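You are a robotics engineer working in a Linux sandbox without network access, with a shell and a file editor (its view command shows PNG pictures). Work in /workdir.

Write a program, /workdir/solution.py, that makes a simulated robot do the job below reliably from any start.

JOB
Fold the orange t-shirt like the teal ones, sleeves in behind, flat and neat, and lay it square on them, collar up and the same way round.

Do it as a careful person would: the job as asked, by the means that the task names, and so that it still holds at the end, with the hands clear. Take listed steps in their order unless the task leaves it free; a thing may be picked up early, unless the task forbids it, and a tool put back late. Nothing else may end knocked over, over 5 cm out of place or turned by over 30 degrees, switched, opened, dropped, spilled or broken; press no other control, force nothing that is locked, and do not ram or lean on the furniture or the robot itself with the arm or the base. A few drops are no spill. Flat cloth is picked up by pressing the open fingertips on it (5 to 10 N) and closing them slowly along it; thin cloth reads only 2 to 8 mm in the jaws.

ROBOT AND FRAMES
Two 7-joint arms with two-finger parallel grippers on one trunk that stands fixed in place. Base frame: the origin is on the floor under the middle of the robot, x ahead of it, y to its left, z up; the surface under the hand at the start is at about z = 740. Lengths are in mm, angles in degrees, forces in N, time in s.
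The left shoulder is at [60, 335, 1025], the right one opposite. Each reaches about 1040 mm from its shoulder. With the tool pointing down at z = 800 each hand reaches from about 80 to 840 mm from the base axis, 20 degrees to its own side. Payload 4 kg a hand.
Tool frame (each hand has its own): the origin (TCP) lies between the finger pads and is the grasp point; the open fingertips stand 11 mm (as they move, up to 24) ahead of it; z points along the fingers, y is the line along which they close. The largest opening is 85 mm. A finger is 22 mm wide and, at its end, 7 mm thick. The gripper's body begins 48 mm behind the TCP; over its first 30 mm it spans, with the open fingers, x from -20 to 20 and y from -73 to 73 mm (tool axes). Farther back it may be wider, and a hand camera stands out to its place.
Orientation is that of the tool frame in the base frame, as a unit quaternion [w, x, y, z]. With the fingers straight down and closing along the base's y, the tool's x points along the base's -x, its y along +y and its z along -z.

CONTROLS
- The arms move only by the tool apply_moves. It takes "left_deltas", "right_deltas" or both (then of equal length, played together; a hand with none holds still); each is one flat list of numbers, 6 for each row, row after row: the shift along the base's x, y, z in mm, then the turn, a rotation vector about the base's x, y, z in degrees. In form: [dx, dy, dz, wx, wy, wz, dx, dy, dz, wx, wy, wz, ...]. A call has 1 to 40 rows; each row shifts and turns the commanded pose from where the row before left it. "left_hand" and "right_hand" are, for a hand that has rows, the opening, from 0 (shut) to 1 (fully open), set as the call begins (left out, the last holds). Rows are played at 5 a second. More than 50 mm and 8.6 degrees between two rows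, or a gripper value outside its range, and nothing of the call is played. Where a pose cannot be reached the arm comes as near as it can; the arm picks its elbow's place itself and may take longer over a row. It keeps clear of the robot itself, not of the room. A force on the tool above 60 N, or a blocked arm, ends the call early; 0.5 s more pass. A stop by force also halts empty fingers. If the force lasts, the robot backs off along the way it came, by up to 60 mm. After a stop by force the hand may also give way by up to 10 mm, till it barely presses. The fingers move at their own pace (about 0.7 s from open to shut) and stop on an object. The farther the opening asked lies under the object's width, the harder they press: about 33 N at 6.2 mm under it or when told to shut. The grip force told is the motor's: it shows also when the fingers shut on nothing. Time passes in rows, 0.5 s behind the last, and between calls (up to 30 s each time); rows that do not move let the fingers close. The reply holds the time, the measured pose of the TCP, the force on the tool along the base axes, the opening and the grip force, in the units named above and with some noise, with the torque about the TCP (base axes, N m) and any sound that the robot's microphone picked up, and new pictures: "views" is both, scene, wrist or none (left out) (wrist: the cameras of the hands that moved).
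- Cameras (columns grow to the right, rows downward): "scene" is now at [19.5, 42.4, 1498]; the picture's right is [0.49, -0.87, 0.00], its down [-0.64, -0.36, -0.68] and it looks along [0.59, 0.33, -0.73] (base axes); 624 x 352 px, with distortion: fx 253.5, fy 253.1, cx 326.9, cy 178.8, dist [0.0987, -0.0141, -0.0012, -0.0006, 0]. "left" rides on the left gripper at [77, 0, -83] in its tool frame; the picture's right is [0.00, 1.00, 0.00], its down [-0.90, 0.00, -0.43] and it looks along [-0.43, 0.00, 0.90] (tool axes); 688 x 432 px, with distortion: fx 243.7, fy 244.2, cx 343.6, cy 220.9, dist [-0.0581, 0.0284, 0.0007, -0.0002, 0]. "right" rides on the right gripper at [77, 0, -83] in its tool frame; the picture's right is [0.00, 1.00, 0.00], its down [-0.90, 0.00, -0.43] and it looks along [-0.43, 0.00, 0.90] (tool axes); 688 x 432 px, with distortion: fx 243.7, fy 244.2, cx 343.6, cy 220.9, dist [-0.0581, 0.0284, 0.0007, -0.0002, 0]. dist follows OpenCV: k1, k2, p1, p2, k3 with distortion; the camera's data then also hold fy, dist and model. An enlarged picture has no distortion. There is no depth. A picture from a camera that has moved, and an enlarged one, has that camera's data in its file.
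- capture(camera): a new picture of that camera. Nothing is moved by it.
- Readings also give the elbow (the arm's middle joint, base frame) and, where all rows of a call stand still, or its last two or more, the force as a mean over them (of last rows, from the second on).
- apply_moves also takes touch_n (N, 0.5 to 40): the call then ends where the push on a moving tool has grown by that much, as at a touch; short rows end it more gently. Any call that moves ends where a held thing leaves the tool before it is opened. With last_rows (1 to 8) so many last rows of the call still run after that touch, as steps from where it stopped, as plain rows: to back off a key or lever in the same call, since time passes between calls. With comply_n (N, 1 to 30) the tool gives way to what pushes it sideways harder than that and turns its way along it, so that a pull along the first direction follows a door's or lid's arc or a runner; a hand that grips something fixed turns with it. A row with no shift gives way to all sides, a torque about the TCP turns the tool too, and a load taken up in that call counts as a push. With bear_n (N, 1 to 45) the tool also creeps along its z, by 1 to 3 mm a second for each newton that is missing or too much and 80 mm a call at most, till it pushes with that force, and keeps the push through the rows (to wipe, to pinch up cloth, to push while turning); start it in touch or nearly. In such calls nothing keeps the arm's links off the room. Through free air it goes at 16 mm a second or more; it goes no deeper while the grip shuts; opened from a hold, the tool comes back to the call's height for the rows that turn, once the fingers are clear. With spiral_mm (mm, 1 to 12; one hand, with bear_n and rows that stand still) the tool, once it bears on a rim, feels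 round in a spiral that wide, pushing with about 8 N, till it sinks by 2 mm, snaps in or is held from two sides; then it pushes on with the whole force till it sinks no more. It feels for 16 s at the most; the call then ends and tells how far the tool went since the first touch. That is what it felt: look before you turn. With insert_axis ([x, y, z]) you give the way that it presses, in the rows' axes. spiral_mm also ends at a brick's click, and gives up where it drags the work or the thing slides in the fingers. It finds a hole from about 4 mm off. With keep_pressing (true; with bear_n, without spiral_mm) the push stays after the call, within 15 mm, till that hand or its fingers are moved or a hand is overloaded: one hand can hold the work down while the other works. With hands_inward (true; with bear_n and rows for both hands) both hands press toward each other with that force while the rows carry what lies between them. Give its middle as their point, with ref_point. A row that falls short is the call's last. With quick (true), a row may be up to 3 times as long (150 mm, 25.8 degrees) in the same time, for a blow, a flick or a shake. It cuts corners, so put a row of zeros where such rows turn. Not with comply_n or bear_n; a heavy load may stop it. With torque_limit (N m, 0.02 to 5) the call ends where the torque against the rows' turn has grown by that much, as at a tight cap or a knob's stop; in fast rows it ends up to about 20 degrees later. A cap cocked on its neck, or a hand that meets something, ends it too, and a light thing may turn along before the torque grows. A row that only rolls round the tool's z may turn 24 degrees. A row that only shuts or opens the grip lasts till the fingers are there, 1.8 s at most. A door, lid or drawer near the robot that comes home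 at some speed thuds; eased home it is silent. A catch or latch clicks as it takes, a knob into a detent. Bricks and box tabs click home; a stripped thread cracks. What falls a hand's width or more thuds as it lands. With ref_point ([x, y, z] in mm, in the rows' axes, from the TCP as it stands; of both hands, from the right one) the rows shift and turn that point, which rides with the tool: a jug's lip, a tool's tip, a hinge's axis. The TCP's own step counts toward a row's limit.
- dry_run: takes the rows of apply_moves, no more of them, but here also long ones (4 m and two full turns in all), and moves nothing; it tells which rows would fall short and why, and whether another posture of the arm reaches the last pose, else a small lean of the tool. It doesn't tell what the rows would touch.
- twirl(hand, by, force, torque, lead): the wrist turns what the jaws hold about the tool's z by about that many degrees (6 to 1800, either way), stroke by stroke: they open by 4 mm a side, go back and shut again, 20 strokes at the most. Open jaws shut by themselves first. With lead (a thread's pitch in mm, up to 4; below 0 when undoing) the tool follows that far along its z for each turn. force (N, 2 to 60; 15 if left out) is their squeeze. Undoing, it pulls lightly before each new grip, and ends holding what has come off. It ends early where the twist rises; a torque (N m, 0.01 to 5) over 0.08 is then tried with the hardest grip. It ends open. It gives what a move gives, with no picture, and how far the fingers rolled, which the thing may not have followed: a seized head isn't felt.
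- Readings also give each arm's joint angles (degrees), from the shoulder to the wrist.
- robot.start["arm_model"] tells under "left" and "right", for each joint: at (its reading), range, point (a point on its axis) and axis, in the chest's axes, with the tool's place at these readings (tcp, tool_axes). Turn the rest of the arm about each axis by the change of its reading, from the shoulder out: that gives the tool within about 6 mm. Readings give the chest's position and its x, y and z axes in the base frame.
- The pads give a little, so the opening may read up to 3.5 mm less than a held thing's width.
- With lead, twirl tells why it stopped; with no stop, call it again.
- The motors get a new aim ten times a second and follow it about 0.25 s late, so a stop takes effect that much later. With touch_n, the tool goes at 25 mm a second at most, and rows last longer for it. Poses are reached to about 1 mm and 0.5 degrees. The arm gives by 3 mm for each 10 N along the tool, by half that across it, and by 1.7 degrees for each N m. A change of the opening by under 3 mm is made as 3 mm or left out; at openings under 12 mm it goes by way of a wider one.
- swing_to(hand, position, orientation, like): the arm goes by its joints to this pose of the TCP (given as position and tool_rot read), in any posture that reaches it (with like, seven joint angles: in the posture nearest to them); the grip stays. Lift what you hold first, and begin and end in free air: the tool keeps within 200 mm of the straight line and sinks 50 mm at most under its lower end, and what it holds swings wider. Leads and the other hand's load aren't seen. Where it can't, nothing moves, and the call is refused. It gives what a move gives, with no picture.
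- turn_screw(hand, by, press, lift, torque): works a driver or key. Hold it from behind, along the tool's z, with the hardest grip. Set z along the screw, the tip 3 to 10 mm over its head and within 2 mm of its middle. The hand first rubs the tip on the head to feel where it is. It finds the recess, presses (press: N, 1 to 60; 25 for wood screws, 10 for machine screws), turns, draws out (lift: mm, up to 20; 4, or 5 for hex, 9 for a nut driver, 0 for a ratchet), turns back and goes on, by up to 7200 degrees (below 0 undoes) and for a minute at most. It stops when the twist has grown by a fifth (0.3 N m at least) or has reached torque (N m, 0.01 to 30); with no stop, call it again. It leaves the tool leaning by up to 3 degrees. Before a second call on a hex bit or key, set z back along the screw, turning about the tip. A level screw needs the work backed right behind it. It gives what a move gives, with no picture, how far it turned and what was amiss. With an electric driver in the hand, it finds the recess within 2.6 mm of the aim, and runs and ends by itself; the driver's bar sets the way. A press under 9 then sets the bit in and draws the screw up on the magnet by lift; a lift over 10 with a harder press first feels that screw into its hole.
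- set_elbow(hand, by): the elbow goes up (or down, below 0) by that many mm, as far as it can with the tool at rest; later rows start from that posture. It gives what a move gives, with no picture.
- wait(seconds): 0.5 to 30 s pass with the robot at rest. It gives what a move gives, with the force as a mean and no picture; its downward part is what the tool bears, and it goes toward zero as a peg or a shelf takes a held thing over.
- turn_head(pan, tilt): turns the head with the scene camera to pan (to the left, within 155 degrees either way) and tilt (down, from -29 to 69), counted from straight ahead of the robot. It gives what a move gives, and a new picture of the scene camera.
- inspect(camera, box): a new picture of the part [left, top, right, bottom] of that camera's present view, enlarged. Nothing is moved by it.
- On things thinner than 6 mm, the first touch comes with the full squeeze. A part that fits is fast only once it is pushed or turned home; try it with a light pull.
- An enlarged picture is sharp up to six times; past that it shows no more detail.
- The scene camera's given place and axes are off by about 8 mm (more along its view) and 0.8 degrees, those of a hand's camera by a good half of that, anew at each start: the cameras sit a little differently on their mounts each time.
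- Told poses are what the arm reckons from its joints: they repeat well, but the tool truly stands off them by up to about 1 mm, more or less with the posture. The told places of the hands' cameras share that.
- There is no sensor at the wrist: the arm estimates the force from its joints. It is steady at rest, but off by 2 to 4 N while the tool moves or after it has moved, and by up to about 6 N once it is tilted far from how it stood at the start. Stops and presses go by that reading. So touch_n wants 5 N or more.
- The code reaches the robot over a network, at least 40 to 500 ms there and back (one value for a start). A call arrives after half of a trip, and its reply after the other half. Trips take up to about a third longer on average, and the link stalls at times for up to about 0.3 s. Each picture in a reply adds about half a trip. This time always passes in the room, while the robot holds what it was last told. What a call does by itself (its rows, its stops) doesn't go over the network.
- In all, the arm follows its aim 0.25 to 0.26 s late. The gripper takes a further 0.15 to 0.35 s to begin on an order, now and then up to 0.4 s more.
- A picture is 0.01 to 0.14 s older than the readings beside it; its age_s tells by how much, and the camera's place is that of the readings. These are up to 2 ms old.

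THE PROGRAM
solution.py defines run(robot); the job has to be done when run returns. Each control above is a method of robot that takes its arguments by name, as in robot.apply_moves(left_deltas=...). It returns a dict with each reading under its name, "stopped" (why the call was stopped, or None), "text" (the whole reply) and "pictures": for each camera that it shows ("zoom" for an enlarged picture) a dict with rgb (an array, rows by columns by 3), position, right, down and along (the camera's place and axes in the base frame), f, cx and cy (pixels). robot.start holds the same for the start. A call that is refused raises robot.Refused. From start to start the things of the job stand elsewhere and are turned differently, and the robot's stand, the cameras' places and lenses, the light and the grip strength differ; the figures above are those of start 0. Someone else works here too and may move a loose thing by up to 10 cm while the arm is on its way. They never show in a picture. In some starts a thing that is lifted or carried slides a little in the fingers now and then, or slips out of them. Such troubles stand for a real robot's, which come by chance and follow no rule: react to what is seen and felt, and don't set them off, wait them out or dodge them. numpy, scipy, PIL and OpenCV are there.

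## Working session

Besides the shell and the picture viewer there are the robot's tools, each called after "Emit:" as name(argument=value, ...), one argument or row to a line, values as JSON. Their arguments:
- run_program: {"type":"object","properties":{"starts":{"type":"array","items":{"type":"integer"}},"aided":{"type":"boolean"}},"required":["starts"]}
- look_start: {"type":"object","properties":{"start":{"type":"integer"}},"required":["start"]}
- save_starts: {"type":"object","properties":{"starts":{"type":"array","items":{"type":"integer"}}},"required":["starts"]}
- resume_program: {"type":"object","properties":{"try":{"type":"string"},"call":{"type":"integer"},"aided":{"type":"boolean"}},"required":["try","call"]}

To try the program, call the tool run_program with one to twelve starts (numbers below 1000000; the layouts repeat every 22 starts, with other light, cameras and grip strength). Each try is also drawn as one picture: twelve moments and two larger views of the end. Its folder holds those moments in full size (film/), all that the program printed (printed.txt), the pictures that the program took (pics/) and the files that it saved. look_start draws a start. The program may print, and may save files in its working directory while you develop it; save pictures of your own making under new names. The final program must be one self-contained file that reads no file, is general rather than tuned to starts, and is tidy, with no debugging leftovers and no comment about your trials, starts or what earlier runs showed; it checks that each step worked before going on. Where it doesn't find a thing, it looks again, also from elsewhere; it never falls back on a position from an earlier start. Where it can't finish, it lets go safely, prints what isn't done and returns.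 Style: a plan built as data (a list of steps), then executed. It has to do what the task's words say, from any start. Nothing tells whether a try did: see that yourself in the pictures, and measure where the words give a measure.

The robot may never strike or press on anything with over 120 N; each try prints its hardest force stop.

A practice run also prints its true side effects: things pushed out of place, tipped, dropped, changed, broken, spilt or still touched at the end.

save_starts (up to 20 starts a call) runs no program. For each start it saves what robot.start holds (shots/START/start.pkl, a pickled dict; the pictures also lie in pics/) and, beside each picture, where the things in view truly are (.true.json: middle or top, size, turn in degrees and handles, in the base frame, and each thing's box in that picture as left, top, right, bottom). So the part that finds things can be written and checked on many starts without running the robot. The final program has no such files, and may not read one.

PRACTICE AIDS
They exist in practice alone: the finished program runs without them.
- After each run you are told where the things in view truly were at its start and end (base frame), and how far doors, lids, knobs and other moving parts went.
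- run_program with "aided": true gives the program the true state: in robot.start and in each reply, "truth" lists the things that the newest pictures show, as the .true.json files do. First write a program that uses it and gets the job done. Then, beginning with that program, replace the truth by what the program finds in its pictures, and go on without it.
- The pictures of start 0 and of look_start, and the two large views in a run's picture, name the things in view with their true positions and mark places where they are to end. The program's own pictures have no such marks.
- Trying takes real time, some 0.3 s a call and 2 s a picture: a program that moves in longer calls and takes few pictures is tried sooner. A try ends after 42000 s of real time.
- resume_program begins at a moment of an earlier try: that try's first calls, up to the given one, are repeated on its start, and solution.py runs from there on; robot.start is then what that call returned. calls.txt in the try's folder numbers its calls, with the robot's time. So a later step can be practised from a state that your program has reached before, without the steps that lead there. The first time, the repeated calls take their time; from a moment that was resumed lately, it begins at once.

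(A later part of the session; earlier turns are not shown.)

```bash
cd /workdir; cat src/h_run.py src/f_job.py
```

```text
# ---------------------------------------------------------------- checks

def within_reach(job):
    shirt, tips = job.shirt, farthest_tips(job.shirt)
    if tips is None or job.pile.outside(shirt.outline).min() < 0 or job.table.outside(shirt.outline).max() > -3:
        return False
    pinches = [tip_pinch(tip, shirt.centre) for tip in tips]
    return all(job.pile.outside(pinch.place) > 40 for pinch in pinches) and handed(pinches)[1] < 1000


def hem_is_free(job):
    pairs = free_pairs(job.shirt)
    return "hem" in pairs and not (len(pairs) > 1 and face_down(job.shirt))


def lies_smooth(job, choices, tolerance, print_share):
    """Whether the shirt lies print up with one of these choices of sides folded; if so, notes how."""
    if len(job.shirt.print) < print_share * PRINT.size.prod() / CELL ** 2:
        return False
    for sides in choices:
        frame, departure = match_outline(job.shirt, folded_outline(sides))
        if departure < tolerance:
            job.frame, job.folded = frame, sides
            return True
    return False


def is_strip(job):
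    return lies_smooth(job, [(-1, 1)], 18, 0.62)


def lies_on_pile(job):
    """Whether the shirt is a rectangle of the pile's size, square on it, with its print where theirs is."""
    shirt, pile = job.shirt, job.pile
    if pile.outside(shirt.outline).max() > 20 or len(shirt.print) < 0.5 * len(job.teal.print):
        return False
    own, squared = Box.around(shirt.outline), Box.around(shirt.outline, pile.angle)
    teal = morph(shirt.view.sample(shirt.view.colours()["teal"], shirt.places, job.teal.z) > 0.5, cv2.MORPH_OPEN, 2)
    chest = squared.local(shirt.print.mean(0))
    return bool(np.abs(squared.size - pile.size).max() < 22 and abs(wrap(own.angle - pile.angle, 90)) < 9
                and squared.outside(shirt.places[teal]).max(initial=0) < 22 and shirt.area > 0.8 * own.size.prod()
                and abs(collar_offset(shirt, squared)) < 18 and abs(chest[0]) < 35 and -50 < chest[1] < -5)


# ---------------------------------------------------------------- the plan

@dataclass(frozen=True)
class Step:
    aim: str
    do: Callable
    done: Callable


SHAKE_OUT = Step("bring the shirt clear of the pile and within reach of both hands", shake_out, within_reach)
PLAN = [
    Step("find the table and the pile", find_pile, lambda job: job.pile_height is not None),
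    Step("find the orange shirt", find_shirt, lambda job: job.shirt is not None),
    SHAKE_OUT,
    Step("open it out", open_out, hem_is_free),
    Step("lay it flat, print up", lay_by_hem, lambda job: lies_smooth(job, [()], 30, 0.36)),
    Step("fold one side in behind", fold_first_side, lambda job: lies_smooth(job, [(-1,), (1,)], 26, 0.5)),
    Step("fold the other side in behind", fold_second_side, is_strip),
    Step("have the pile within reach of both hands", slide_pile_near,
         lambda job: reach_needed(job, job.pile) <= TIP_REACH and is_strip(job)),
    Step("fold the shirt in half and lay it square on the pile", fold_onto_pile, lies_on_pile),
    Step("leave the pile in its place", slide_pile_back, lambda job: length(job.slid) < 25 and lies_on_pile(job)),
]
TIME_LIMIT, STEP_TIME, MOST_STEPS, MOST_TRIES = 1500, 45, 60, 4


def steps_left(job):
    """The steps after the last one whose aim holds in the latest pictures."""
    judged = len(PLAN) if job.shirt else 1
    return PLAN[next((k for k in range(judged, 0, -1) if PLAN[k - 1].done(job)), 0):]


def let_go(job):
    """Put down whatever the hands hold without dropping it, and draw them back."""
    arms = job.arms
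    aloft = [hand for hand in HANDS if arms.holds(hand) and arms.pose(hand)[2] > TABLE_Z + 70]
    if aloft:
        hand = max(aloft, key=lambda hand: SIDE[hand] * arms.pose(hand)[1])
        with contextlib.suppress(Setback, job.robot.Refused):
            arms.grip([OTHER[hand]], 40)
            trail(job, hand)
            return
        with contextlib.suppress(Setback, job.robot.Refused):
            arms.move({hand: [shifted(hand, arms.pose(hand), up=TABLE_Z + 110 - arms.pose(hand)[2])]})
    with contextlib.suppress(Setback, job.robot.Refused):
        if min(arms.width(hand) for hand in HANDS) < FULL_OPENING - 10:
            arms.release(HANDS, 30)


def run(robot):
    job, left = Job(robot), PLAN
    for _ in range(MOST_STEPS):
        if not left or job.arms.reading["t"] + STEP_TIME * len(left) > TIME_LIMIT:
            break
        step = SHAKE_OUT if job.shirt and job.tries[left[0]] >= MOST_TRIES else left[0]
        if step is SHAKE_OUT:
            job.tries.clear()
        job.tries[step] += 1
        print(f"Step: {step.aim}")
        try:
            step.do(job)
        except (Setback, robot.Refused) as setback:
            print(f"  Setback: {setback}")
            let_go(job)
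            job.shirt = None
        left = steps_left(job)
    with contextlib.suppress(Setback, robot.Refused):
        job.arms.travel({hand: overlooking(hand) for hand in HANDS})
    print("Not done: " + "; ".join(step.aim for step in left) if left else "Done: the shirt lies folded on the pile.")
# ---------------------------------------------------------------- looking and taking hold

class Job:
    """The robot and what it knows of the table, the pile and the shirt."""

    def __init__(self, robot):
        self.robot, self.arms = robot, Arms(robot)
        self.mounts = {camera: np.zeros(6) for camera in ("scene",) + HANDS}
        self.table = self.pile = self.pile_height = None
        self.teal = self.shirt = None  # the latest sightings
        self.frame, self.folded = None, ()  # the spread shirt's frame, and which of its sides are folded
        self.slid = np.zeros(2)  # how far the robot has pushed the pile from its place
        self.tries = Counter()

    def views(self, reading):
        return [View(camera, picture, self.mounts[camera]) for camera, picture in reading["pictures"].items()]

    def aside(self, hand, places):
        """A pose in which a hand waits, clear of these places."""
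        out = max(SIDE[hand] * place[1] for place in places) + 350
        end = (SIDE[hand] * self.table.corners()[:, 1]).max()
        place = np.array([380, SIDE[hand] * max(350, min(out, end))])
        return pose_at(hand, place, 300, bearing(hand, place))

    def go(self, poses, **options):
        """Bring hands to poses; a hand with none waits aside."""
        self.arms.travel({hand: poses[hand] if hand in poses else self.aside(hand, poses.values()) for hand in HANDS},
                         **options)

    def view_over(self, place, distance, yaw=None):
        """A picture from the nearer hand, held over a place."""
        hand = nearer_hand(place)
        toward = bearing(hand, place)
        yaw = toward if yaw is None else toward + wrap(yaw - toward, 180)
        nearer = np.array([0, 25, 50, 100])[:, None]
        tips = lifted(place - (70 - 0.07 * distance) * unit(yaw), 0) - (distance - nearer)[..., None] * pointing(LEANS)
        cost = length(LEANS) + nearer / 3 + 1000 * ~posture(hand, tips, LEANS)[2]
        best = np.unravel_index(cost.argmin(), cost.shape)
        self.go({hand: np.r_[tips[best], yaw, LEANS[best[1]]]})
        return self.views(self.robot.capture(camera=hand))[0]

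    def enlarged(self, sighting):
        view = sighting.view
        pixels = view.project(sighting.outline, sighting.z)
        box = np.r_[np.maximum(pixels.min(0) - 20, 0), np.minimum(pixels.max(0) + 20, view.rgb.shape[1::-1])]
        reply = self.robot.inspect(camera=view.camera, box=box.astype(int).tolist())
        view = View(view.camera, reply["pictures"]["zoom"], self.mounts[view.camera])
        return Sighting(view, sighting.colour, sighting.centre, sighting.z, self.table)

    def look(self, colour, near, height, distance, yaw=None):
        """Map a cloth from above, moving the camera until all of it is in view."""
        for more in (0, 50, 100):
            sighting = Sighting(self.view_over(near, distance + more, yaw), colour, near, TABLE_Z + height, self.table)
            if sighting.open_edge.all():
                return self.enlarged(sighting)
            near = Box.around(sighting.outline).origin
        raise Setback(f"the {colour} cloth is not in full view")

    def look_at_shirt(self, near, distance=530, yaw=None):
        on_pile = self.pile.outside(near) < 0
        self.shirt = self.look("orange", near, self.pile_height + 16 if on_pile else 4, distance, yaw)
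        if not on_pile:
            self.follow_pile(self.views(self.robot.capture(camera="scene")), 0.75)

    def look_at_pile(self, near):
        teal = self.look("teal", near, 0.7 * (self.pile_height or 0), 330)
        self.teal, self.pile = teal, pile_box(teal)

    def follow_pile(self, views, least_shown):
        """Whether these views show that the pile has moved since it was measured; if so, notes where to."""
        (shift, turn), measured = self.teal.drift(views, least_shown), pile_box(self.teal)
        moved = length(shift) > 15 or abs(turn) > 6
        if moved:
            self.pile = Box(measured.origin + shift, measured.angle + turn, measured.size)
        return moved

    def spot(self, colour, views):
        """The middle of the cloth of this colour on the table, if the views show any."""
        places = np.concatenate([view.locate(np.argwhere(morph(view.colours()[colour], cv2.MORPH_OPEN, 2))[:, ::-1],
                                             TABLE_Z + 25) for view in views])
        places = places[self.table.outside(places) < 0]
        return np.median(places, 0) if len(places) > 200 else None

    def search(self, colour):
        """Look over the table from the head and both hands, then also to the sides, until the cloth shows."""
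        for pan in (0, 35, -35):
            self.robot.turn_head(pan=pan, tilt=56)
            self.go({hand: overlooking(hand, pan) for hand in HANDS}, views="both")
            place = self.spot(colour, self.views(self.arms.reading))
            if place is not None:
                return place
        raise Setback(f"no {colour} cloth is to be seen on the table")

    def hover_over(self, sighting, pinches, height):
        """Bring the hands over their places on a cloth and see that it still lies as seen; gives the poses there."""
        poses, cost = pinch_poses(pinches)
        if cost >= 1000:
            raise Setback(f"the {sighting.colour} cloth cannot be reached there")
        self.go({hand: shifted(hand, pose, up=height) for hand, pose in poses.items()}, views="wrist")
        shift, turn = sighting.drift(self.views(self.arms.reading))
        if length(shift) > 14 or abs(turn) > 4:
            raise Setback(f"the {sighting.colour} cloth no longer lies where it was seen")
        return poses

    def take(self, pinches, opening, thickness=3, hover=70, force=7, thinnest=0.8):
        """Pinch the shirt, a second time where too little was caught; gives the poses."""
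        arms, poses = self.arms, self.hover_over(self.shirt, pinches, hover)
        arms.pinch(poses, opening, thickness, force)
        thin = [hand for hand in poses if arms.width(hand) < thinnest]
        if thin:
            arms.grip(thin, opening)
            arms.move({hand: [raised(poses[hand], thickness + 20)] for hand in thin})
            arms.pinch({hand: poses[hand] for hand in thin}, opening + 12, thickness, force + 2)
        arms.check_hold(poses)
        return poses


def overlooking(hand, pan=0):
    """A pose from which a hand's camera sees much of the table."""
    return pose_at(hand, [476, 380 * SIDE[hand] + 3 * pan], 437, pan, 15 * unit(pan))


def find_table(job):
    """Measure the table, and learn from its edges how the cameras sit on their mounts."""
    arms = job.arms
    views = job.views(job.robot.start)
    yaws = {hand: arms.pose(hand)[3] for hand in HANDS}
    arms.move({hand: [pose_at(hand, [430, 330 * SIDE[hand]], 386, share * yaws[hand]) for share in (1, 0.5, 0.5)]
               for hand in HANDS}, pace=2.5, views="wrist")
    views += job.views(arms.reading)
    arms.move({hand: 2 * [overlooking(hand)] for hand in HANDS}, pace=2.5, views="wrist")
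    views += job.views(arms.reading)
    for pan in (0, 25, -25):
        views += job.views(job.robot.turn_head(pan=pan, tilt=56))
        table = table_outline(views[-1])
        if table is not None:
            job.table, job.mounts = calibrate(views, table)
            return
    raise Setback("the table is not in view")


def find_pile(job):
    """Measure the pile; its height comes from seeing the print on it from two places."""
    if job.table is None:
        find_table(job)
    job.look_at_pile(job.search("teal"))
    first, hand = job.teal, job.teal.view.camera
    job.go({hand: shifted(hand, job.arms.pose(hand), (0, -150 * SIDE[hand]))})
    view = job.views(job.robot.capture(camera=hand))[0]
    second = job.enlarged(Sighting(view, "teal", first.centre, first.z, job.table))
    if len(second.print) < 0.8 * len(first.print):
        raise Setback("the pile is not in full view")
    heights = np.arange(150.0)
    a, b = (seen.view.locate(seen.view.project(seen.print.mean(0), seen.z), TABLE_Z + heights[:, None])
            for seen in (first, second))
    height = heights[length(a - b).argmin()] + COLLAR_RISE
    job.teal = Sighting(first.view, "teal", first.centre, TABLE_Z + 0.7 * height, job.table)
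    job.pile, job.pile_height = pile_box(job.teal), height


def find_shirt(job):
    job.look_at_shirt(job.search("orange"), 440)
```

```bash
cd /workdir; cat src/c_shirt.py src/x_dev.py
```

```text
# ---------------------------------------------------------------- the shirts
# The spread shirt's own frame has its origin in the middle of the hem and points to the collar.

HALF_SHIRT = np.array([(156, 0), (157, 264), (200, 254), (244, 336), (133, 394), (53, 438), (20, 428)], float)
SHIRT = np.vstack([HALF_SHIRT, HALF_SHIRT[::-1] * [-1, 1]])
HEM, CUFF = HALF_SHIRT[0], HALF_SHIRT[3]
CORNER_PAIRS = {"hem": [HEM * [-1, 1], HEM], "cuffs": [CUFF * [-1, 1], CUFF],
                "left side": [HEM * [-1, 1], CUFF * [-1, 1]], "right side": [HEM, CUFF]}
PRINT = Box(np.array([0.0, 298.0]), 90, np.array([90.0, 62.0]))
LONGEST = 520  # the greatest distance between two points of the shirt
COLLAR_POINT = 50  # from the middle
ROUNDED_EDGES = 7  # by so much a folded shirt is larger than it shows from above
COLLAR_RISE = 6  # how far the collar of a folded shirt stands above its chest
CELL = 2.0


def along_outline(corners, step):
    """Evenly spaced points round a closed outline."""
    ring = np.vstack([corners, corners[:1]])
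    run = np.r_[0, np.cumsum(length(np.diff(ring, axis=0)))]
    at = np.arange(0, run[-1], step)
    return np.c_[np.interp(at, run, ring[:, 0]), np.interp(at, run, ring[:, 1])]


@dataclass
class Tip:
    """A corner of an outline; `cover` is the share of a small disc round it that is cloth."""
    place: np.ndarray
    inward: float
    cover: float


class Sighting:
    """A map, as from straight above, of the cloth of one colour in a view."""

    def __init__(self, view, colour, near, z, table, reach=440):
        steps = np.arange(-reach, reach, CELL)
        self.view, self.colour, self.z, self.corner = view, colour, z, np.asarray(near, float) - reach
        self.places = near + np.stack(np.meshgrid(steps, steps), -1)
        colours = view.colours()
        layers = view.sample(np.dstack([colours[colour], colours["blue"], view.clear()]), self.places, z) > 0.5
        self.seen = layers[..., 2]
        plain = morph(layers[..., 0] & self.seen & (table.outside(self.places) < 20), cv2.MORPH_OPEN, 1)
        check = morph(morph(layers[..., 1] & self.seen, cv2.MORPH_OPEN, 1), cv2.MORPH_CLOSE, 8)
        self.mask = largest(plain | morph(plain | check, cv2.MORPH_CLOSE, 8) & morph(check, cv2.MORPH_DILATE, 14)
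                            & hull(largest(morph(plain, cv2.MORPH_CLOSE, 8))))
        self.area = self.mask.sum() * CELL ** 2
        if self.area < 1500:
            raise Setback(f"the {colour} cloth is not in view")
        self.centre = self.places[self.mask].mean(0)
        self.print = self.places[check & self.mask]
        outline = ndimage.gaussian_filter1d(self.corner + CELL * rim(self.mask), 1.0, axis=0, mode="wrap")
        self.outline = along_outline(outline, 3)
        self.open_edge = self.read(morph(self.seen, cv2.MORPH_ERODE, 3), self.outline) > 0.5

    def read(self, layer, points):
        columns, rows = np.moveaxis((np.asarray(points, float) - self.corner) / CELL, -1, 0)
        return ndimage.map_coordinates(np.asarray(layer, float), [rows, columns], order=1, mode="nearest")

    def edge(self, start, direction, inset=0):
        """The place on a ray that lies `inset` short of where the ray leaves the cloth."""
        steps = np.arange(-40, 480.0)
        within = np.flatnonzero(self.read(self.mask, start + steps[:, None] * unit(direction)) > 0.5)
        if not len(within):
            raise Setback("the cloth's edge is not where it should be")
        return start + (steps[within[-1]] - inset) * unit(direction)

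    def tips(self, bluntest=0.43, radius=36):
        kernel = np.float32(disc(radius / CELL))
        offsets = np.indices(kernel.shape)[::-1] - len(kernel) // 2
        cover, *pull = (self.read(cv2.filter2D(np.float32(self.mask), -1, np.float32(k / kernel.sum())), self.outline)
                        for k in (kernel, *(kernel * offsets)))
        sharp = (cover == ndimage.minimum_filter1d(cover, 25, mode="wrap")) & (cover < bluntest) & self.open_edge
        tips = [Tip(self.outline[k], float(heading([pull[0][k], pull[1][k]])), cover[k]) for k in np.flatnonzero(sharp)]
        return sorted(tips, key=lambda tip: tip.cover)

    def drift(self, views, least_shown=0):
        """The shift and the turn of the cloth since, going by newer views; none if they show too little of it."""
        layers = []
        for view in views:
            colours = view.colours()
            layers.append(view.sample(np.dstack([colours[self.colour], colours["bare"] & view.clear()]),
                                      self.places[::2, ::2], self.z) > 0.5)
        cloth, bare = np.any(layers, 0).transpose(2, 0, 1)
        evidence, pivot = np.pad(np.float32(cloth & ~bare) - bare, 32), (self.centre - self.corner) / (2 * CELL)
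        turns, steps = np.arange(-45, 46, 3.0), 2 * CELL * np.arange(-32, 33)
        shifts = np.stack(np.meshgrid(steps, steps), -1)
        scores = np.array([cv2.matchTemplate(evidence, cv2.warpAffine(
            np.float32(self.mask[::2, ::2]), cv2.getRotationMatrix2D(pivot, -turn, 1), cloth.shape), cv2.TM_CCORR)
            - 2 * length(shifts) - 4 * abs(turn) for turn in turns])
        if scores.max() <= least_shown * self.mask[::2, ::2].sum():
            return np.zeros(2), 0
        turn, row, column = np.unravel_index(scores.argmax(), scores.shape)
        return shifts[row, column], turns[turn]


def distance_beyond(mask):
    return CELL * (ndimage.distance_transform_edt(~mask) - ndimage.distance_transform_edt(mask))


def drawn(outline, cell, cells):
    """A mask of an outline, with the origin in its middle."""
    return cv2.fillPoly(np.zeros((cells, cells), np.uint8), [np.int32(np.round(outline / cell + cells // 2))], 1)


BEYOND_SHIRT = distance_beyond(drawn(SHIRT, CELL, 600) > 0)


@dataclass
class Lie:
    """How the shirt lies: spread in `frame`, with whatever reaches past `crease` folded back."""
    frame: Frame
    crease: Frame
    misfit: float = 0.0

    def mirrored(self, points):
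        return self.crease.world(self.crease.local(points) * [1, -1])

    def place(self, points):
        local = self.crease.local(self.frame.world(points))
        return self.crease.world(np.stack([local[..., 0], np.abs(local[..., 1])], -1))

    def beyond_layers(self, points):
        """How far points lie outside each of the two layers."""
        cells = self.frame.local(np.stack([points, self.mirrored(points)])) / CELL + len(BEYOND_SHIRT) // 2
        return ndimage.map_coordinates(BEYOND_SHIRT, [cells[..., 1], cells[..., 0]], order=1, mode="nearest")

    def doubled(self, point):
        """Whether other cloth lies on or under this point of the shirt."""
        place = self.place(point)
        return self.beyond_layers(place[None]).max() < 5 and self.crease.local(place)[1] > 35


def straight_edges(outline, count=4):
    """Frames, pointing inward, on the lines that an outline touches over the longest stretches."""
    angles = np.arange(0, 360, 3.0)
    depth = outline @ unit(angles).T
    touching = np.exp((depth.min(0) - depth) / 12).sum(0)
    peaks = np.flatnonzero(touching == ndimage.maximum_filter1d(touching, 11, mode="wrap"))
    return [Frame(outline[depth[:, k].argmin()], angles[k]) for k in peaks[np.argsort(-touching[peaks])[:count]]]


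@functools.lru_cache(maxsize=1)
def fit_shirt(sighting):
    """Explain what is seen as the shirt lying open or folded once along one of its straight edges."""
    seen, beyond_seen, shirt = sighting.outline[::4], distance_beyond(sighting.mask), along_outline(SHIRT, 18)
    printed = sighting.print[::len(sighting.print) // 12 + 1]
    middle = np.array([0, 230])

    def lie(x):
        return Lie(Frame(x[:2] - middle[1] * unit(x[2]), wrap(x[2])), Frame(sighting.centre - x[3] * unit(x[4]), x[4]))

    def misfit(x):
        trial = lie(x)
        off_print = PRINT.outside(trial.frame.local(np.stack([printed, trial.mirrored(printed)]))).min(0)
        off = np.r_[np.maximum(trial.beyond_layers(seen).min(0), -trial.crease.local(seen)[:, 1]),
                    -np.maximum(sighting.read(beyond_seen, trial.place(shirt)), 0), np.maximum(off_print, 0)]
        return np.where(off > 0, 1.4, -0.8) * np.sqrt(np.log1p((off / 12) ** 2) / len(seen))

    steps = 8.0 * np.arange(-70, 70)
    grid, fits = sighting.centre + np.stack(np.meshgrid(steps, steps), -1), []
    for crease in [*straight_edges(sighting.outline), Frame(sighting.centre - [900, 0], 0)]:
        unfolded = np.maximum(*(sighting.read(sighting.mask, g) for g in (grid, Lie(None, crease).mirrored(grid))))
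        guesses = []
        for angle in range(0, 360, 10):
            shape = np.float32(drawn(Frame(0, angle).world(SHIRT - middle), 8, 73))
            place = grid.reshape(-1, 2)[cv2.filter2D(unfolded, -1, shape, borderType=cv2.BORDER_CONSTANT).argmax()]
            guesses.append(np.r_[place, angle, crease.local(sighting.centre)[1], crease.angle])
        guesses.sort(key=lambda x: (misfit(x) ** 2).sum())
        fits += [optimize.least_squares(misfit, x, x_scale=[4, 4, 1, 4, 1], max_nfev=15) for x in guesses[:7]]
    best = min(fits, key=lambda fit: fit.cost)
    found = replace(lie(best.x), misfit=2 * best.cost)
    if found.crease.local(best.x[:2])[1] < 0:
        hem, centre = found.mirrored(found.frame.world([(0, 0), middle]))
        found.frame = Frame(hem, float(heading(centre - hem)))
    return found


def free_pairs(sighting):
    """The pairs of the shirt's corners that show as tips of the outline, with no other cloth on or under them."""
    if sighting.area < 65000 or fit_shirt(sighting).misfit > 1:
        return {}
    lie, tips = fit_shirt(sighting), sighting.tips(0.48)

    def tip_at(corner):
        place, (reach, cover) = lie.place(corner), (80, 0.48) if corner[1] > 0 else (55, 0.41)
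        near = [tip for tip in tips if length(tip.place - place) < reach and tip.cover < cover]
        return None if lie.doubled(corner) else min(near, key=lambda tip: length(tip.place - place), default=None)

    pairs = {name: [tip_at(corner) for corner in corners] for name, corners in CORNER_PAIRS.items()}
    return {name: pair for name, pair in pairs.items() if all(pair)}


def face_down(sighting):
    """Whether the chest lies open to view and yet shows no print."""
    lie = fit_shirt(sighting)
    in_view = lie.crease.local(lie.frame.world(PRINT.origin))[1] > 35 and not lie.doubled(PRINT.origin)
    return bool(in_view and len(sighting.print) < 100)


def match_outline(sighting, outline):
    """The frame in which an outline of the shirt, print up, covers the cloth, and how far the cloth departs from it.

    Open sleeves may be tucked in, so cloth that is missing there doesn't count.
    """
    points, beyond = along_outline(outline, 8), distance_beyond(sighting.mask)
    chest = sighting.print.mean(0)
    angle = 90 + heading(chest - sighting.outline.mean(0)) - heading(PRINT.origin - points.mean(0))
    points = points[(np.abs(points[:, 0]) < 115) | (points[:, 1] < 200)]

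    def gaps(x):
        return sighting.read(beyond, Frame(x[:2], x[2]).world(points - PRINT.origin))

    x = optimize.least_squares(gaps, np.r_[chest, angle], x_scale=[4, 4, 1], loss="soft_l1", f_scale=4).x
    frame = Frame(Frame(x[:2], x[2]).world(-PRINT.origin), float(wrap(x[2])))
    within = [cv2.pointPolygonTest(np.float32(outline), point, True) for point in frame.local(sighting.outline)]
    return frame, max(gaps(x).max(), -min(within))


def collar_offset(sighting, frame):
    """How far to the right of a frame's axis the collar lies, going by its two points."""
    x, y = frame.local(sighting.outline).T
    astray = np.abs(x - [[-COLLAR_POINT], [COLLAR_POINT]])
    return x[np.argmax(y - astray / 8 - 500 * (astray > 32), 1)].mean()


def pile_box(sighting):
    """The pile's rectangle, pointing to the collar: the print lies toward the other end."""
    box = Box.around(sighting.outline)
    angle = box.angle + (90 if box.size[0] > box.size[1] else 0)
    if len(sighting.print) < 200 or not sighting.open_edge.all():
        raise Setback("the pile is not in full view")
    if (sighting.print.mean(0) - box.origin) @ unit(angle) > 0:
        angle += 180
    box = Box.around(sighting.outline, wrap(angle))
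    return replace(box, size=box.size + ROUNDED_EDGES)


# ---- DEV layer
import time, json, traceback, pickle, sys
np.set_printoptions(precision=1, suppress=True, linewidth=250, legacy="1.25")
T0 = time.time(); STEP = [""]; JOB = []; P = {}; LOOKS = []; GHOST = {}
def log(*a):
    with open("log.txt", "a") as f: _print(*a, file=f)
_print = print
def print(*a): log("PRINT", *a)
def astray(a, h):
    p = a.pose(h); w = posture(h, p[:3], p[4:])[1]
    return (np.array(a.reading[h + "_elbow"]) - SHOULDER[h])[:2] @ unit(bearing(h, w) - 90 * SIDE[h])
class Halt(Exception): pass
class Spy:
    def __init__(s, robot):
        s.r = robot; s.start = robot.start; s.Refused = robot.Refused; s.n = 0; s.orange = None; s.teal = None; s.last = robot.start; s.note(robot.start)
    def note(s, r):
        for t in r.get("truth") or []:
            if "orange" in t["name"]: s.orange = t
        teal = [t for t in r.get("truth") or [] if "teal" in t["name"]]
        if teal: s.teal = teal
        if "left_position" in r: s.last = r
    def __getattr__(s, name):
        def call(**kw):
            s.n += 1
            if P.get("ghost"): ghost_before(s, kw)
            elif name == "apply_moves" and "views" not in kw and min(s.last[h + "_gripper_width"] for h in HANDS) < 20 and "left_hand" not in kw and "right_hand" not in kw: kw["views"] = "both"
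            try: r = getattr(s.r, name)(**kw)
            except s.Refused as e:
                log("REFUSED", name, e); raise
            if P.get("ghost"): ghost_after(r)
            s.note(r); text = ""
            if "left_position" in r and name not in ("capture", "inspect"):
                a = Arms(s); a.reading = r
                text = " ".join(f"{h[0]}:{np.round(a.pose(h) - [0, 0, 740, 0, 0, 0]).astype(int).tolist()} F{np.round(r[h + '_contact_force']).astype(int).tolist()} w{r[h + '_gripper_width']} j3={r[h + '_joint angles'][2]:.0f} e{astray(a, h):.0f}".replace(", ", ",") for h in HANDS if h + "_deltas" in kw or kw.get("hand") == h)
            rows = len(kw.get("left_deltas") or kw.get("right_deltas") or []) // 6
            if name not in ("capture", "inspect"): log(f"#{s.n} [{time.time() - T0:.0f}s t={r.get('t')}] {name.replace('apply_moves', 'mv')}{rows or ''}", *[k for k in ("bear_n", "touch_n") if k in kw], text, r.get("stopped") or "",
                *[f"{k[:20]}: {str(v)[:110]}" for k, v in r.items() if (len(k) > 22 or "sound" in k) and "allow" not in k])
            return r
        return call
def record(job, s, tag=None):
    rec = dict(step=tag or STEP[0], colour=s.colour, n=job.robot.n, cam=s.view.camera, zoom=dict(s.view.picture), pose=job.arms.pose(s.view.camera), mounts=job.mounts, near=s.centre, truth=job.robot.orange, teal=job.robot.teal, z=s.z,
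               frame=job.frame and (job.frame.origin, job.frame.angle), pile=job.pile and (job.pile.origin, job.pile.angle, job.pile.size), table=(job.table.origin, job.table.angle, job.table.size))
    LOOKS.append(1); pickle.dump(rec, open(f"look{len(LOOKS):02d}.pkl", "wb"))
    log("LOOK", len(LOOKS), s.colour, s.centre, s.area, len(s.print), job.robot.orange if s.colour == "orange" else job.robot.teal)
def hook(owner, name, after):
    f = owner[name] if isinstance(owner, dict) else getattr(owner, name)
    def g(*a, **k):
        r = f(*a, **k); after(r, *a, **k); return r
    owner.__setitem__(name, g) if isinstance(owner, dict) else setattr(owner, name, g)
hook(Job, "__init__", lambda r, job, robot: JOB.insert(0, job))
hook(Job, "look", lambda s, job, *a, **k: record(job, s))
hook(Sighting, "drift", lambda r, s, *v: log("drift", s.colour, *r))
hook(globals(), "cheapest", lambda r, *a: log("site", r.site.origin.round(), r.site.angle, r.angle, r.drag, "%.1f" % r.whole_cost()))
_side_layings = side_layings
def side_layings(job, side, hands):
    for l in _side_layings(job, side, hands): l.side = side; yield l
hook(globals(), "match_outline", lambda r, s, o: r[1] < 45 and log("CHECK", np.ptp(o[:, 0]).round(), round(r[1]), len(s.print), r[0].local(s.print.mean(0))))
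hook(globals(), "free_pairs", lambda r, s: log("free", list(r), s.area >= 65000 and (round(fit_shirt(s).misfit, 2), face_down(s))))
hook(globals(), "pinch_poses", lambda r, p: sys._getframe(2).f_code.co_name == "take" and log("pinch cost %.1f" % r[1]))
def named(step):
    def do(job):
        STEP[0] = step.do.__name__; log("==", STEP[0])
        if job.arms.reading["t"] > P.get("cap", 9999): raise Halt("time cap")
        TRACE.append(STEP[0].replace("fold_", "").replace("_side", "").replace("_out", "").replace("lay_by_", "").replace("find_", "?"))
        try: step.do(job)
        except Setback as e: TRACE.append(f"!({str(e)[:50]})"); raise
        if STEP[0] == "find_pile": 
            k = int(length(np.array(PILES) - job.pile.origin).argmin()); P.update(VARIANTS.get(k, {})); globals().update({k: v for k, v in P.items() if k.isupper()})
            log("PILE", job.table, job.pile, job.pile_height); log("VARIANT", k, P)
        if STEP[0] in AFTER: AFTER[STEP[0]](job)
    return replace(step, do=do)
TRACE = []; AFTER = {}
_k = PLAN.index(SHAKE_OUT); PLAN = [named(s) for s in PLAN]; SHAKE_OUT = PLAN[_k]
# ghost cloth
def ghost_before(spy, kw):
    kw.pop("bear_n", None)
    if kw.pop("touch_n", None):
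        kw.pop("last_rows"); n = max(int(((445 if STEP[0] == "open_out" else 290) - JOB[0].arms.span()) / 10), 1)
        for h in HANDS: kw[h + "_deltas"] = kw[h + "_deltas"][:6 * n]
def ghost_after(r):
    for h in HANDS:
        if r.get(h + "_gripper_width", 9) < 4: r[h + "_gripper_width"] = 4.5
    for cam, p in r.get("pictures", {}).items() if GHOST else ():
        cam = GHOST["cam"] = GHOST["cam"] if cam == "zoom" else cam
        v = View(cam, p, JOB[0].mounts[cam]); im = v.rgb.copy(); c = v.colours()
        if c["bare"].any(): im[morph(hull(largest(c["orange"])), cv2.MORPH_DILATE, 6)] = np.median(im[c["bare"]], 0)
        for poly, col in ((GHOST["poly"], (200, 140, 30)), (GHOST["print"], (60, 80, 150))): cv2.fillPoly(im, [np.int32(v.project(along_outline(poly, 10), GHOST["z"]))], col)
        p["rgb"] = im
def install_ghost():
    las, move = Job.look_at_shirt, Arms.move
    def look_at_shirt(job, near, distance=530, yaw=None):
        k, side = STEP[0], getattr(sys._getframe(1).f_locals.get("plan"), "side", 1)
        if k != "find_shirt":
            F, poly, pr = {"open_out": (yaw, np.minimum(SHIRT, [999, 300]) * [1, -1] + [0, 150], np.minimum(PRINT.corners(), [999, 295]) * [1, -1] + [0, 150]),
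                "shake_out": (0, [(0, -230), (100, 70), (40, 250), (-70, 150)], [(0, 0), (9, 0), (9, 9)]),
                "lay_by_hem": (yaw, SHIRT - [0, 220], PRINT.corners() - [0, 220]),
                "fold_first_side": ((yaw or 0) - 90 * side, folded_outline([side]) + [70 * side, -210], PRINT.corners() + [70 * side, -210]),
                "fold_second_side": ((yaw or 0) - 90, folded_outline([-1, 1]) * [1.05, 1] - [0, 215], PRINT.corners() - [0, 215]),
                "fold_onto_pile": (yaw, [(-95, -112), (95, -112), (95, 112), (-95, 112)], PRINT.corners() - [0, 325])}[k.replace("slide_pile_back", "fold_onto_pile")]
            F = Frame(np.array(near), F); GHOST.update(poly=F.world(poly), print=F.world(pr), z=798 if "pile" in k else 744, cam="left")
        las(job, near, distance, yaw)
    def clamp(arms, ways, *a, **k):
        pile = JOB[0].pile
        return move(arms, {h: [p if pile and (pile.outside(p[:2]) < 20 or "slide" in STEP[0]) else np.maximum(p, [-9e3, -9e3, TABLE_Z + 90, -9e3, -9e3, -9e3]) for p in w] for h, w in ways.items()}, *a, **k)
    Job.look_at_shirt = look_at_shirt
    if P["ghost"] == 1: Arms.move = clamp
_run = run
def run(robot):
    robot = Spy(robot); GHOST.clear(); TRACE.clear()
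    if P.get("ghost") and not P.get("installed"): install_ghost(); P["installed"] = 1
    try: _run(robot)
    except Exception as e:
        log(traceback.format_exc()); TRACE.append(repr(e)[:100])
    _print("t", robot.last["t"], "real", int(time.time() - T0), *TRACE[2:])
PILES = [(637,-76),(373,-551),(393,-397),(614,-637),(443,-260),(563,-445),(539,-402),(573,-489),(568,-392),(610,-425),(457,-376),(569,-14),(504,-421),(368,-247),(399,-553),(521,-217),(500,-735),(398,-464),(546,-364),(551,-333),(608,85),(495,-429)]
VARIANTS = {}
```

```bash
cd /workdir; cat src/b_vision.py src/e_plan.py; cat tools/off.py tools/looks.py; ls runs | tail -30
```

```text
# ---------------------------------------------------------------- pictures

def disc(radius):
    size = 2 * max(int(round(radius)), 1) + 1
    return cv2.getStructuringElement(cv2.MORPH_ELLIPSE, (size, size))


def morph(mask, operation, radius):
    return cv2.morphologyEx(mask.astype(np.uint8), operation, disc(radius)) > 0


def largest(mask):
    """The largest patch of a mask, with its holes filled."""
    outlines, _ = cv2.findContours(mask.astype(np.uint8), cv2.RETR_EXTERNAL, cv2.CHAIN_APPROX_NONE)
    patch = np.zeros(mask.shape, np.uint8)
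    if outlines:
        cv2.drawContours(patch, [max(outlines, key=cv2.contourArea)], -1, 1, -1)
    return patch > 0


def rim(mask):
    """The outline of a mask's largest patch, as (column, row) points."""
    outlines, _ = cv2.findContours(mask.astype(np.uint8), cv2.RETR_EXTERNAL, cv2.CHAIN_APPROX_NONE)
    return max(outlines, key=cv2.contourArea)[:, 0].astype(float) if outlines else np.zeros((0, 2))


class View:
    """A picture with its camera's place, corrected for how the camera sits on its mount."""

    def __init__(self, camera, picture, mount):
        self.camera, self.picture = camera, picture
        self.rgb = np.ascontiguousarray(picture["rgb"], np.uint8)
        self.focal = np.array([picture["f"], picture.get("fy", picture["f"])], float)
        self.centre = np.array([picture["cx"], picture["cy"]], float)
        self.dist = np.array(picture.get("dist", np.zeros(5)), float)
        self.mount(mount)

    def mount(self, offset):
        told = np.array([self.picture[k] for k in ("right", "down", "along")], float)
        self.position = np.array(self.picture["position"], float) + offset[:3] @ told
        self.axes = Rotation.from_rotvec(offset[3:], degrees=True).as_matrix() @ told

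    def distort(self, flat):
        k1, k2, p1, p2, k3 = self.dist
        x, y = flat[..., 0], flat[..., 1]
        r2 = np.minimum(x * x + y * y, 4.0)
        gain = 1 + r2 * (k1 + r2 * (k2 + r2 * k3))
        return np.stack([x * gain + 2 * p1 * x * y + p2 * (r2 + 2 * x * x),
                         y * gain + 2 * p2 * x * y + p1 * (r2 + 2 * y * y)], -1)

    def project(self, xy, z):
        seen = (np.asarray(xy) - self.position[:2]) @ self.axes[:, :2].T
        seen = seen + (np.asarray(z)[..., None] - self.position[2]) * self.axes[:, 2]
        flat = np.clip(seen[..., :2] / np.maximum(seen[..., 2:], 1e-3), -5, 5)
        return self.distort(flat) * self.focal + self.centre

    def bearings(self, pixels):
        """Sight lines through pixels, in the camera's axes."""
        aim = (np.asarray(pixels, float) - self.centre) / self.focal
        flat = aim.copy()
        for _ in range(8):
            flat += aim - self.distort(flat)
        return np.concatenate([flat, np.ones_like(flat[..., :1])], -1)

    def meet(self, bearings, z):
        rays = bearings @ self.axes
        return self.position[:2] + rays[..., :2] * (z - self.position[2]) / np.minimum(rays[..., 2:], -0.02)

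    def locate(self, pixels, z):
        return self.meet(self.bearings(pixels), z)

    def sample(self, image, xy, z):
        """An image of this view's size, read at a grid of places at height z."""
        pixels = np.float32(self.project(xy, z))
        return cv2.remap(np.float32(image), pixels[..., 0], pixels[..., 1], cv2.INTER_LINEAR)

    def clear(self):
        """The pixels that the camera's own open fingers don't hide."""
        rows, columns = np.indices(self.rgb.shape[:2])
        if self.camera == "scene":
            return rows >= 0
        x, y = np.abs(columns - self.centre[0]) / self.focal[0], (rows - self.centre[1]) / self.focal[1]
        bright = self.rgb.max(2)
        dark = morph(bright < 0.3 * np.percentile(bright, 95), cv2.MORPH_OPEN, self.focal[0] / 80)
        return ~(morph(dark & (y > 0.12) & (x < 0.45 + 1.6 * y), cv2.MORPH_DILATE, self.focal[0] / 22) | (y > 0.6))

    def colours(self):
        """Masks of the orange cloth, the teal cloth, the blue of the chest print and the bare table."""
        rgb = cv2.GaussianBlur(self.rgb, (0, 0), 0.6).astype(np.float32)
        few = rgb[::4, ::4].reshape(-1, 3)
        pale = few[few.min(1) > 0.65 * few.max(1)]
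        white = np.full(3, 200.0)
        if len(pale) > 200:
            white = np.median(pale[pale[:, 1] >= np.percentile(pale[:, 1], 75)], 0) + 1
        rgb *= white.mean() / white
        hue, saturation, value = cv2.split(cv2.cvtColor(rgb / 255, cv2.COLOR_RGB2HSV))
        lit = value > 0.06
        return {"orange": lit & (hue > 20) & (hue < 56) & (saturation > 0.47),
                "teal": lit & (hue > 160) & (hue < 202) & (saturation > 0.27),
                "blue": lit & (hue > 202) & (hue < 250) & (saturation > 0.2),
                "bare": (value > 0.4 * white.mean() / 255) & (saturation < 0.2)}


def hull(mask):
    filled = np.zeros(mask.shape, np.uint8)
    if mask.any():
        cv2.fillConvexPoly(filled, cv2.convexHull(np.argwhere(mask)[:, ::-1].astype(np.int32)), 1)
    return filled > 0


def table_outline(view):
    """The table top: the smooth, bright area that has the shirts on it."""
    grey = cv2.GaussianBlur(view.rgb.min(2).astype(np.float32), (0, 0), 1.0)
    slope = np.hypot(*np.gradient(np.log(grey + 10)))
    colours = view.colours()
    cloth = morph(colours["orange"] | colours["teal"], cv2.MORPH_OPEN, 2)
    plain = (slope < 0.03) & (grey > 0.45 * np.percentile(grey, 95))
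    labels, _ = ndimage.label(morph(plain, cv2.MORPH_OPEN, 3))
    patches = [labels == k for k in 1 + np.flatnonzero(np.bincount(labels.ravel())[1:] > 6000)]
    patches = [patch for patch in patches if (hull(patch) & cloth).sum() > 300]
    if not patches:
        return None
    top = morph(max(patches, key=lambda patch: grey[patch].mean()), cv2.MORPH_DILATE, 2)
    table = Box.around(view.locate(rim(top), TABLE_Z))
    return table if table.size.min() > 450 and table.size.max() < 2500 else None


def table_edge_points(view, table, span):
    """Sight lines to the table's four edges near where they are expected, and each one's side."""
    grey, clear = view.rgb.min(2), view.clear()
    steps = np.arange(-span - 10, span + 10.1)
    bearings, sides = [], []
    for side in range(4):
        edge = Frame(table.origin, table.angle + 90 * side)
        half, away = table.size[side % 2] / 2, table.size[1 - side % 2] / 2
        stations = np.arange(25 - half, half - 25, 20)
        places = edge.world(np.stack(np.meshgrid(stations, away + steps, indexing="ij"), -1))
        profile = view.sample(grey, places, TABLE_Z)
        fall = -ndimage.gaussian_filter1d(profile, 2.0, axis=1, order=1)
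        at = 10 + fall[:, 10:-10].argmax(1)
        rows = np.arange(len(at))
        inner, outer = profile[rows, at - 9], profile[rows, at + 9]
        good = (view.sample(clear, places, TABLE_Z).min(1) > 0.99) & (outer < 0.8 * inner)
        good &= (inner > 0.5 * np.percentile(grey, 95)) & (np.abs(profile[:, 0] - inner) < 0.15 * inner)
        bearings.append(view.bearings(view.project(places[rows, at][good], TABLE_Z)))
        sides.append(np.full(good.sum(), side))
    return np.concatenate(bearings), np.concatenate(sides)


def calibrate(views, table):
    """Fit the table's rectangle and the cameras' mounts so that all views agree on its edges."""
    cameras = ("scene",) + HANDS
    spread = np.array([[6, 6, 10, 0.6, 0.6, 0.6]] + 2 * [[3, 3, 5, 0.35, 0.35, 0.35]])
    mounts = np.zeros((3, 6))

    def unpack(x):
        for view in views:
            view.mount(x[5:].reshape(3, 6)[cameras.index(view.camera)])
        return Box(x[:2], x[2], x[3:5]), x[5:].reshape(3, 6)

    def misfit(x, edges):
        box, offsets = unpack(x)
        parts = [(offsets / spread).ravel()]
        for view, (bearings, sides) in zip(views, edges):
            points = view.meet(bearings, TABLE_Z)
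            off = ((points - box.origin) * unit(box.angle + 90 * sides)).sum(1) - box.size[1 - sides % 2] / 2
            off *= 500 / np.hypot(length(points - view.position[:2]), view.position[2] - TABLE_Z)
            parts.append(0.5 * np.sign(off) * np.sqrt(np.log1p((off / 1.5) ** 2)))
        return np.concatenate(parts)

    for span in (40, 10):
        edges = [table_edge_points(view, table, span) for view in views]
        x = np.r_[table.origin, table.angle, table.size, mounts.ravel()]
        scale = np.r_[5, 5, 0.5, 5, 5, spread.ravel()]
        table, mounts = unpack(optimize.least_squares(misfit, x, x_scale=scale, args=(edges,), max_nfev=30).x)
    return table, dict(zip(cameras, mounts))


# ---------------------------------------------------------------- where to work

def share_out(a, b, height=0, closing=None):
    """The cost of giving way `a` to the left hand and `b` to the right, and the other way round."""
    a, b = lifted(a, height), lifted(b, height)
    return np.stack([strain(a, b, closing).max(-1), strain(b, a, closing).max(-1)])


def handed(pinches):
    """Two pinches, each given to the hand that does it with less strain, and the cost."""
    a, b = (pinch.place[None] for pinch in pinches)
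    choices = [dict(zip(hands, pinches)) for hands in (HANDS, HANDS[::-1])]
    costs = share_out(a, b) + [pinch_poses(choice)[1] for choice in choices]
    return choices[costs.argmin()], costs.min()


def hands_at(pile):
    """The hands for the pile's left and right side, such that the arms don't cross."""
    return HANDS if unit(pile.angle) @ (pile.origin + [400, 0]) > 0 else HANDS[::-1]


class Sites:
    """The frames in which an outline fits on the table clear of the pile, and a cost for tight ones."""

    def __init__(self, table, pile, outline, most=900):
        self.table, self.pile, outline = table, pile, np.asarray(outline, float)
        points = np.concatenate([np.linspace(a, b, 5) for a, b in zip(outline, np.roll(outline, 1, 0))])
        points = np.vstack([points, (points + outline.mean(0)) / 2])
        x, y, angle = (a.ravel() for a in np.meshgrid(
            np.arange(380, 720, 25), np.arange(-600, 601, 30), np.arange(-180, 180, 15)))
        self.angle, self.axes = angle, unit(np.stack([angle - 90, angle], -1))
        self.origin = np.c_[x, y] - outline.mean(0) @ self.axes
        cost = self.tightness(points)
        keep = np.argsort(cost + np.hypot(x - 450, y) / 400)[:most]
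        self.angle, self.axes, self.origin, self.cost = angle[keep], self.axes[keep], self.origin[keep], cost[keep]

    def world(self, points):
        return self.origin[:, None] + np.asarray(points, float) @ self.axes

    def tightness(self, points, wanted=45):
        places = self.world(points)
        room = np.minimum(-self.table.outside(places).max(1), self.pile.outside(places).min(1) - 15)
        return (np.maximum(wanted - room, 0) / 20) ** 2

    def pinching(self, a, b, closing=90):
        """The cost of pinching at `a` with the left hand and `b` with the right, and the other way round."""
        return share_out(self.world([a]), self.world([b]), 0, closing)

    def frame(self, index):
        return Frame(self.origin[index], float(self.angle[index]))


@dataclass
class Laying:
    """How to lay the shirt out: it hangs `drop` long, and is drawn smooth over the last `drag` of the way.

    The hands end at the site's origin, in line along `angle`. The whole cost is slow to work out.
    """
    pinches: dict
    site: Frame
    angle: float
    drop: float
    drag: float
    least_cost: float
    whole_cost: Callable


def layings(pinches, sites, half, drop, way, rough, exact=lambda site: 0, drag=50):
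    """A choice of ways to lay out cloth that is held `half` to either side of a site's origin.

    With `way` 0 the left hand has the end on the site's left, with 1 the other, with None either.
    What follows costs `rough` for each site, and more by `exact`.
    """
    run, first = drop + drag, pair_angle(pinches["left"].place, pinches["right"].place)
    tracks = [sites.world([(x, run), (x, run / 2), (x, 0)]) for x in (-half, half)]
    angles = 90 + wrap(sites.angle + np.array([[90], [-90]]) - 90)
    costs = share_out(*tracks, [drop, drop / 2, 0]) + (np.maximum(np.abs(angles - 90) - 70, 0) / 12) ** 2
    costs += sites.cost + sites.tightness([(-80, run), (0, run), (80, run)], 20) + rough
    if way is not None:
        costs[1 - way] = np.inf

    def laying(site, angle, cost):
        held = {hand: replace(pinch, later=[(site.world((0, y)) + SIDE[hand] * half * unit(angle), angle - first)
                                            for y in (0, run)]) for hand, pinch in pinches.items()}
        return Laying(held, site, angle, drop, drag, cost + taking, lambda: cost + pinch_poses(held)[1] + exact(site))

    rank, taking = Counter(), 1.1 * pinch_poses(pinches)[1]
    for choice in zip(*np.unravel_index(np.argsort(costs, None), costs.shape)):
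        site = sites.frame(choice[1])
        rank[site.angle] += 1
        if rank[site.angle] <= 7:
            yield laying(site, float(angles[choice]), costs[choice])


def cheapest(choices):
    best, lowest = None, np.inf
    for laying in sorted(choices, key=lambda laying: laying.least_cost):
        if laying.least_cost < lowest and (cost := laying.whole_cost()) < lowest:
            best, lowest = laying, cost
    return best


def keeping_face(left, right, body):
    """The way of laying out that leaves the same face up, for a shirt that lies toward `body` from the hands."""
    return int((body - left) @ unit(heading(left - right) + 90) > 0)


import sys,glob,time,os,json,pickle
sys.path.insert(0,'/workdir/tools')
from geo import load
from mont import mont
import types
S=types.ModuleType('S'); sys.modules['S']=S
exec(compile(''.join(open(f).read() for f in sorted(glob.glob('/workdir/src/[a-w]_*.py'))),'/workdir/view/all.py','exec'),S.__dict__)
open('/workdir/view/all.py','w').write(''.join(open(f).read() for f in sorted(glob.glob('/workdir/src/[a-w]_*.py'))))
globals().update({k:v for k,v in S.__dict__.items() if not k.startswith('__')})
np.set_printoptions(precision=1,suppress=True,linewidth=200)
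def V(p,m=None,cam=None):
    cam=cam or p[:-4].split('_')[-1]
    return View(cam,load(p),np.zeros(6) if m is None else m[cam])
def show(s,z=744,half=330,scale=1.0,frame=None,marks=(),tips=True,outline=True,angle=0,centre=None,polys=(),gain=1.0):
    """ortho picture of a sighting; `angle` (base heading) is up"""
    F=Frame(np.array(s.centre if centre is None else centre,float),angle); res=2/scale
    st=np.arange(-half,half,res); xy=F.world(np.stack(np.meshgrid(st,-st),-1))
    im=np.ascontiguousarray(np.clip(s.view.sample(s.view.rgb,xy,z)*gain,0,255).astype(np.uint8)[:,:,::-1])
    px=lambda p:np.int32(np.round((F.local(p)*[1,-1]+half)/res))
    if outline: cv2.polylines(im,[px(s.outline)],True,(255,0,0),1)
    if tips:
        for t in s.tips():
            cv2.line(im,tuple(px(t.place)),tuple(px(t.place+22*unit(t.inward))),(0,0,0),1); cv2.putText(im,'%d'%(100*t.cover),tuple(px(t.place-18*unit(t.inward))+[-8,4]),0,0.35,(0,0,0),1)
    if frame is not None: cv2.polylines(im,[px(frame.world(S.SHIRT))],True,(0,160,0),1)
    for p in polys: cv2.polylines(im,[px(p)],True,(255,0,255),1)
    for k,m in enumerate(marks): cv2.circle(im,tuple(px(np.array(m[:2]))),3,[(0,0,255),(0,0,255),(255,0,255),(255,0,255),(0,255,0)][k%5],-1)
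    return im

BIG=Box(np.zeros(2),0,np.array([9000.,9000]))
def Sighting(view,colour,near,z=744,table=BIG): return S.Sighting(view,colour,near,z,table)
exec(open('/workdir/tools/off.py').read())
def rec(p):
    r=pickle.load(open(p,'rb')); r['path']=p
    r['zview']=r['zoom'] and View(r['cam'],r['zoom'],r['mounts'][r['cam']])
    return r
def recs(d,colour='orange'):
    return [r for r in map(rec,sorted(glob.glob(f'/workdir/runs/{d}/look*.pkl'))) if r['colour']==colour]
if __name__=='__main__':
    import argparse
    a=argparse.ArgumentParser(); a.add_argument('runs',nargs='+'); a.add_argument('-c',type=int,default=6); a.add_argument('-s',type=float,default=1.0); a.add_argument('-H',type=int,default=300); a.add_argument('-o',default=''); a.add_argument('-p',action='store_true')
    a=a.parse_args(); ims=[];L=[]
    for d in a.runs:
        for r in recs(d):
            if a.o and not any(r['step'].startswith(o) for o in a.o.split(',')) or not a.o and r['step']=='survey': continue
            s=Sighting(r['zview'] or r['view'],'orange',r['near']); t=r['truth']
            ims.append(show(s,half=a.H,scale=a.s,marks=t['own_corners'] if t else (),outline=False,tips=not a.p,gain=1.15,centre=Box.around(s.outline).origin)); L.append(r['path'].split('/')[-2].replace('start','')+' '+r['path'][-6:-4]+' '+r['step'][:12])
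    mont(ims,a.c,'/workdir/view/a.png',1,L)
019_start40
019_start42
019_start47
019_start60
020_start22
020_start23
020_start24
020_start26
020_start31
020_start35
020_start41
020_start43
020_start55
020_start64
020_start69
020_start77
021_start101
021_start103
021_start104
021_start108
021_start88
021_start89
021_start91
021_start93
021_start94
021_start95
021_start96
021_start99
022_start0
023_start0
```

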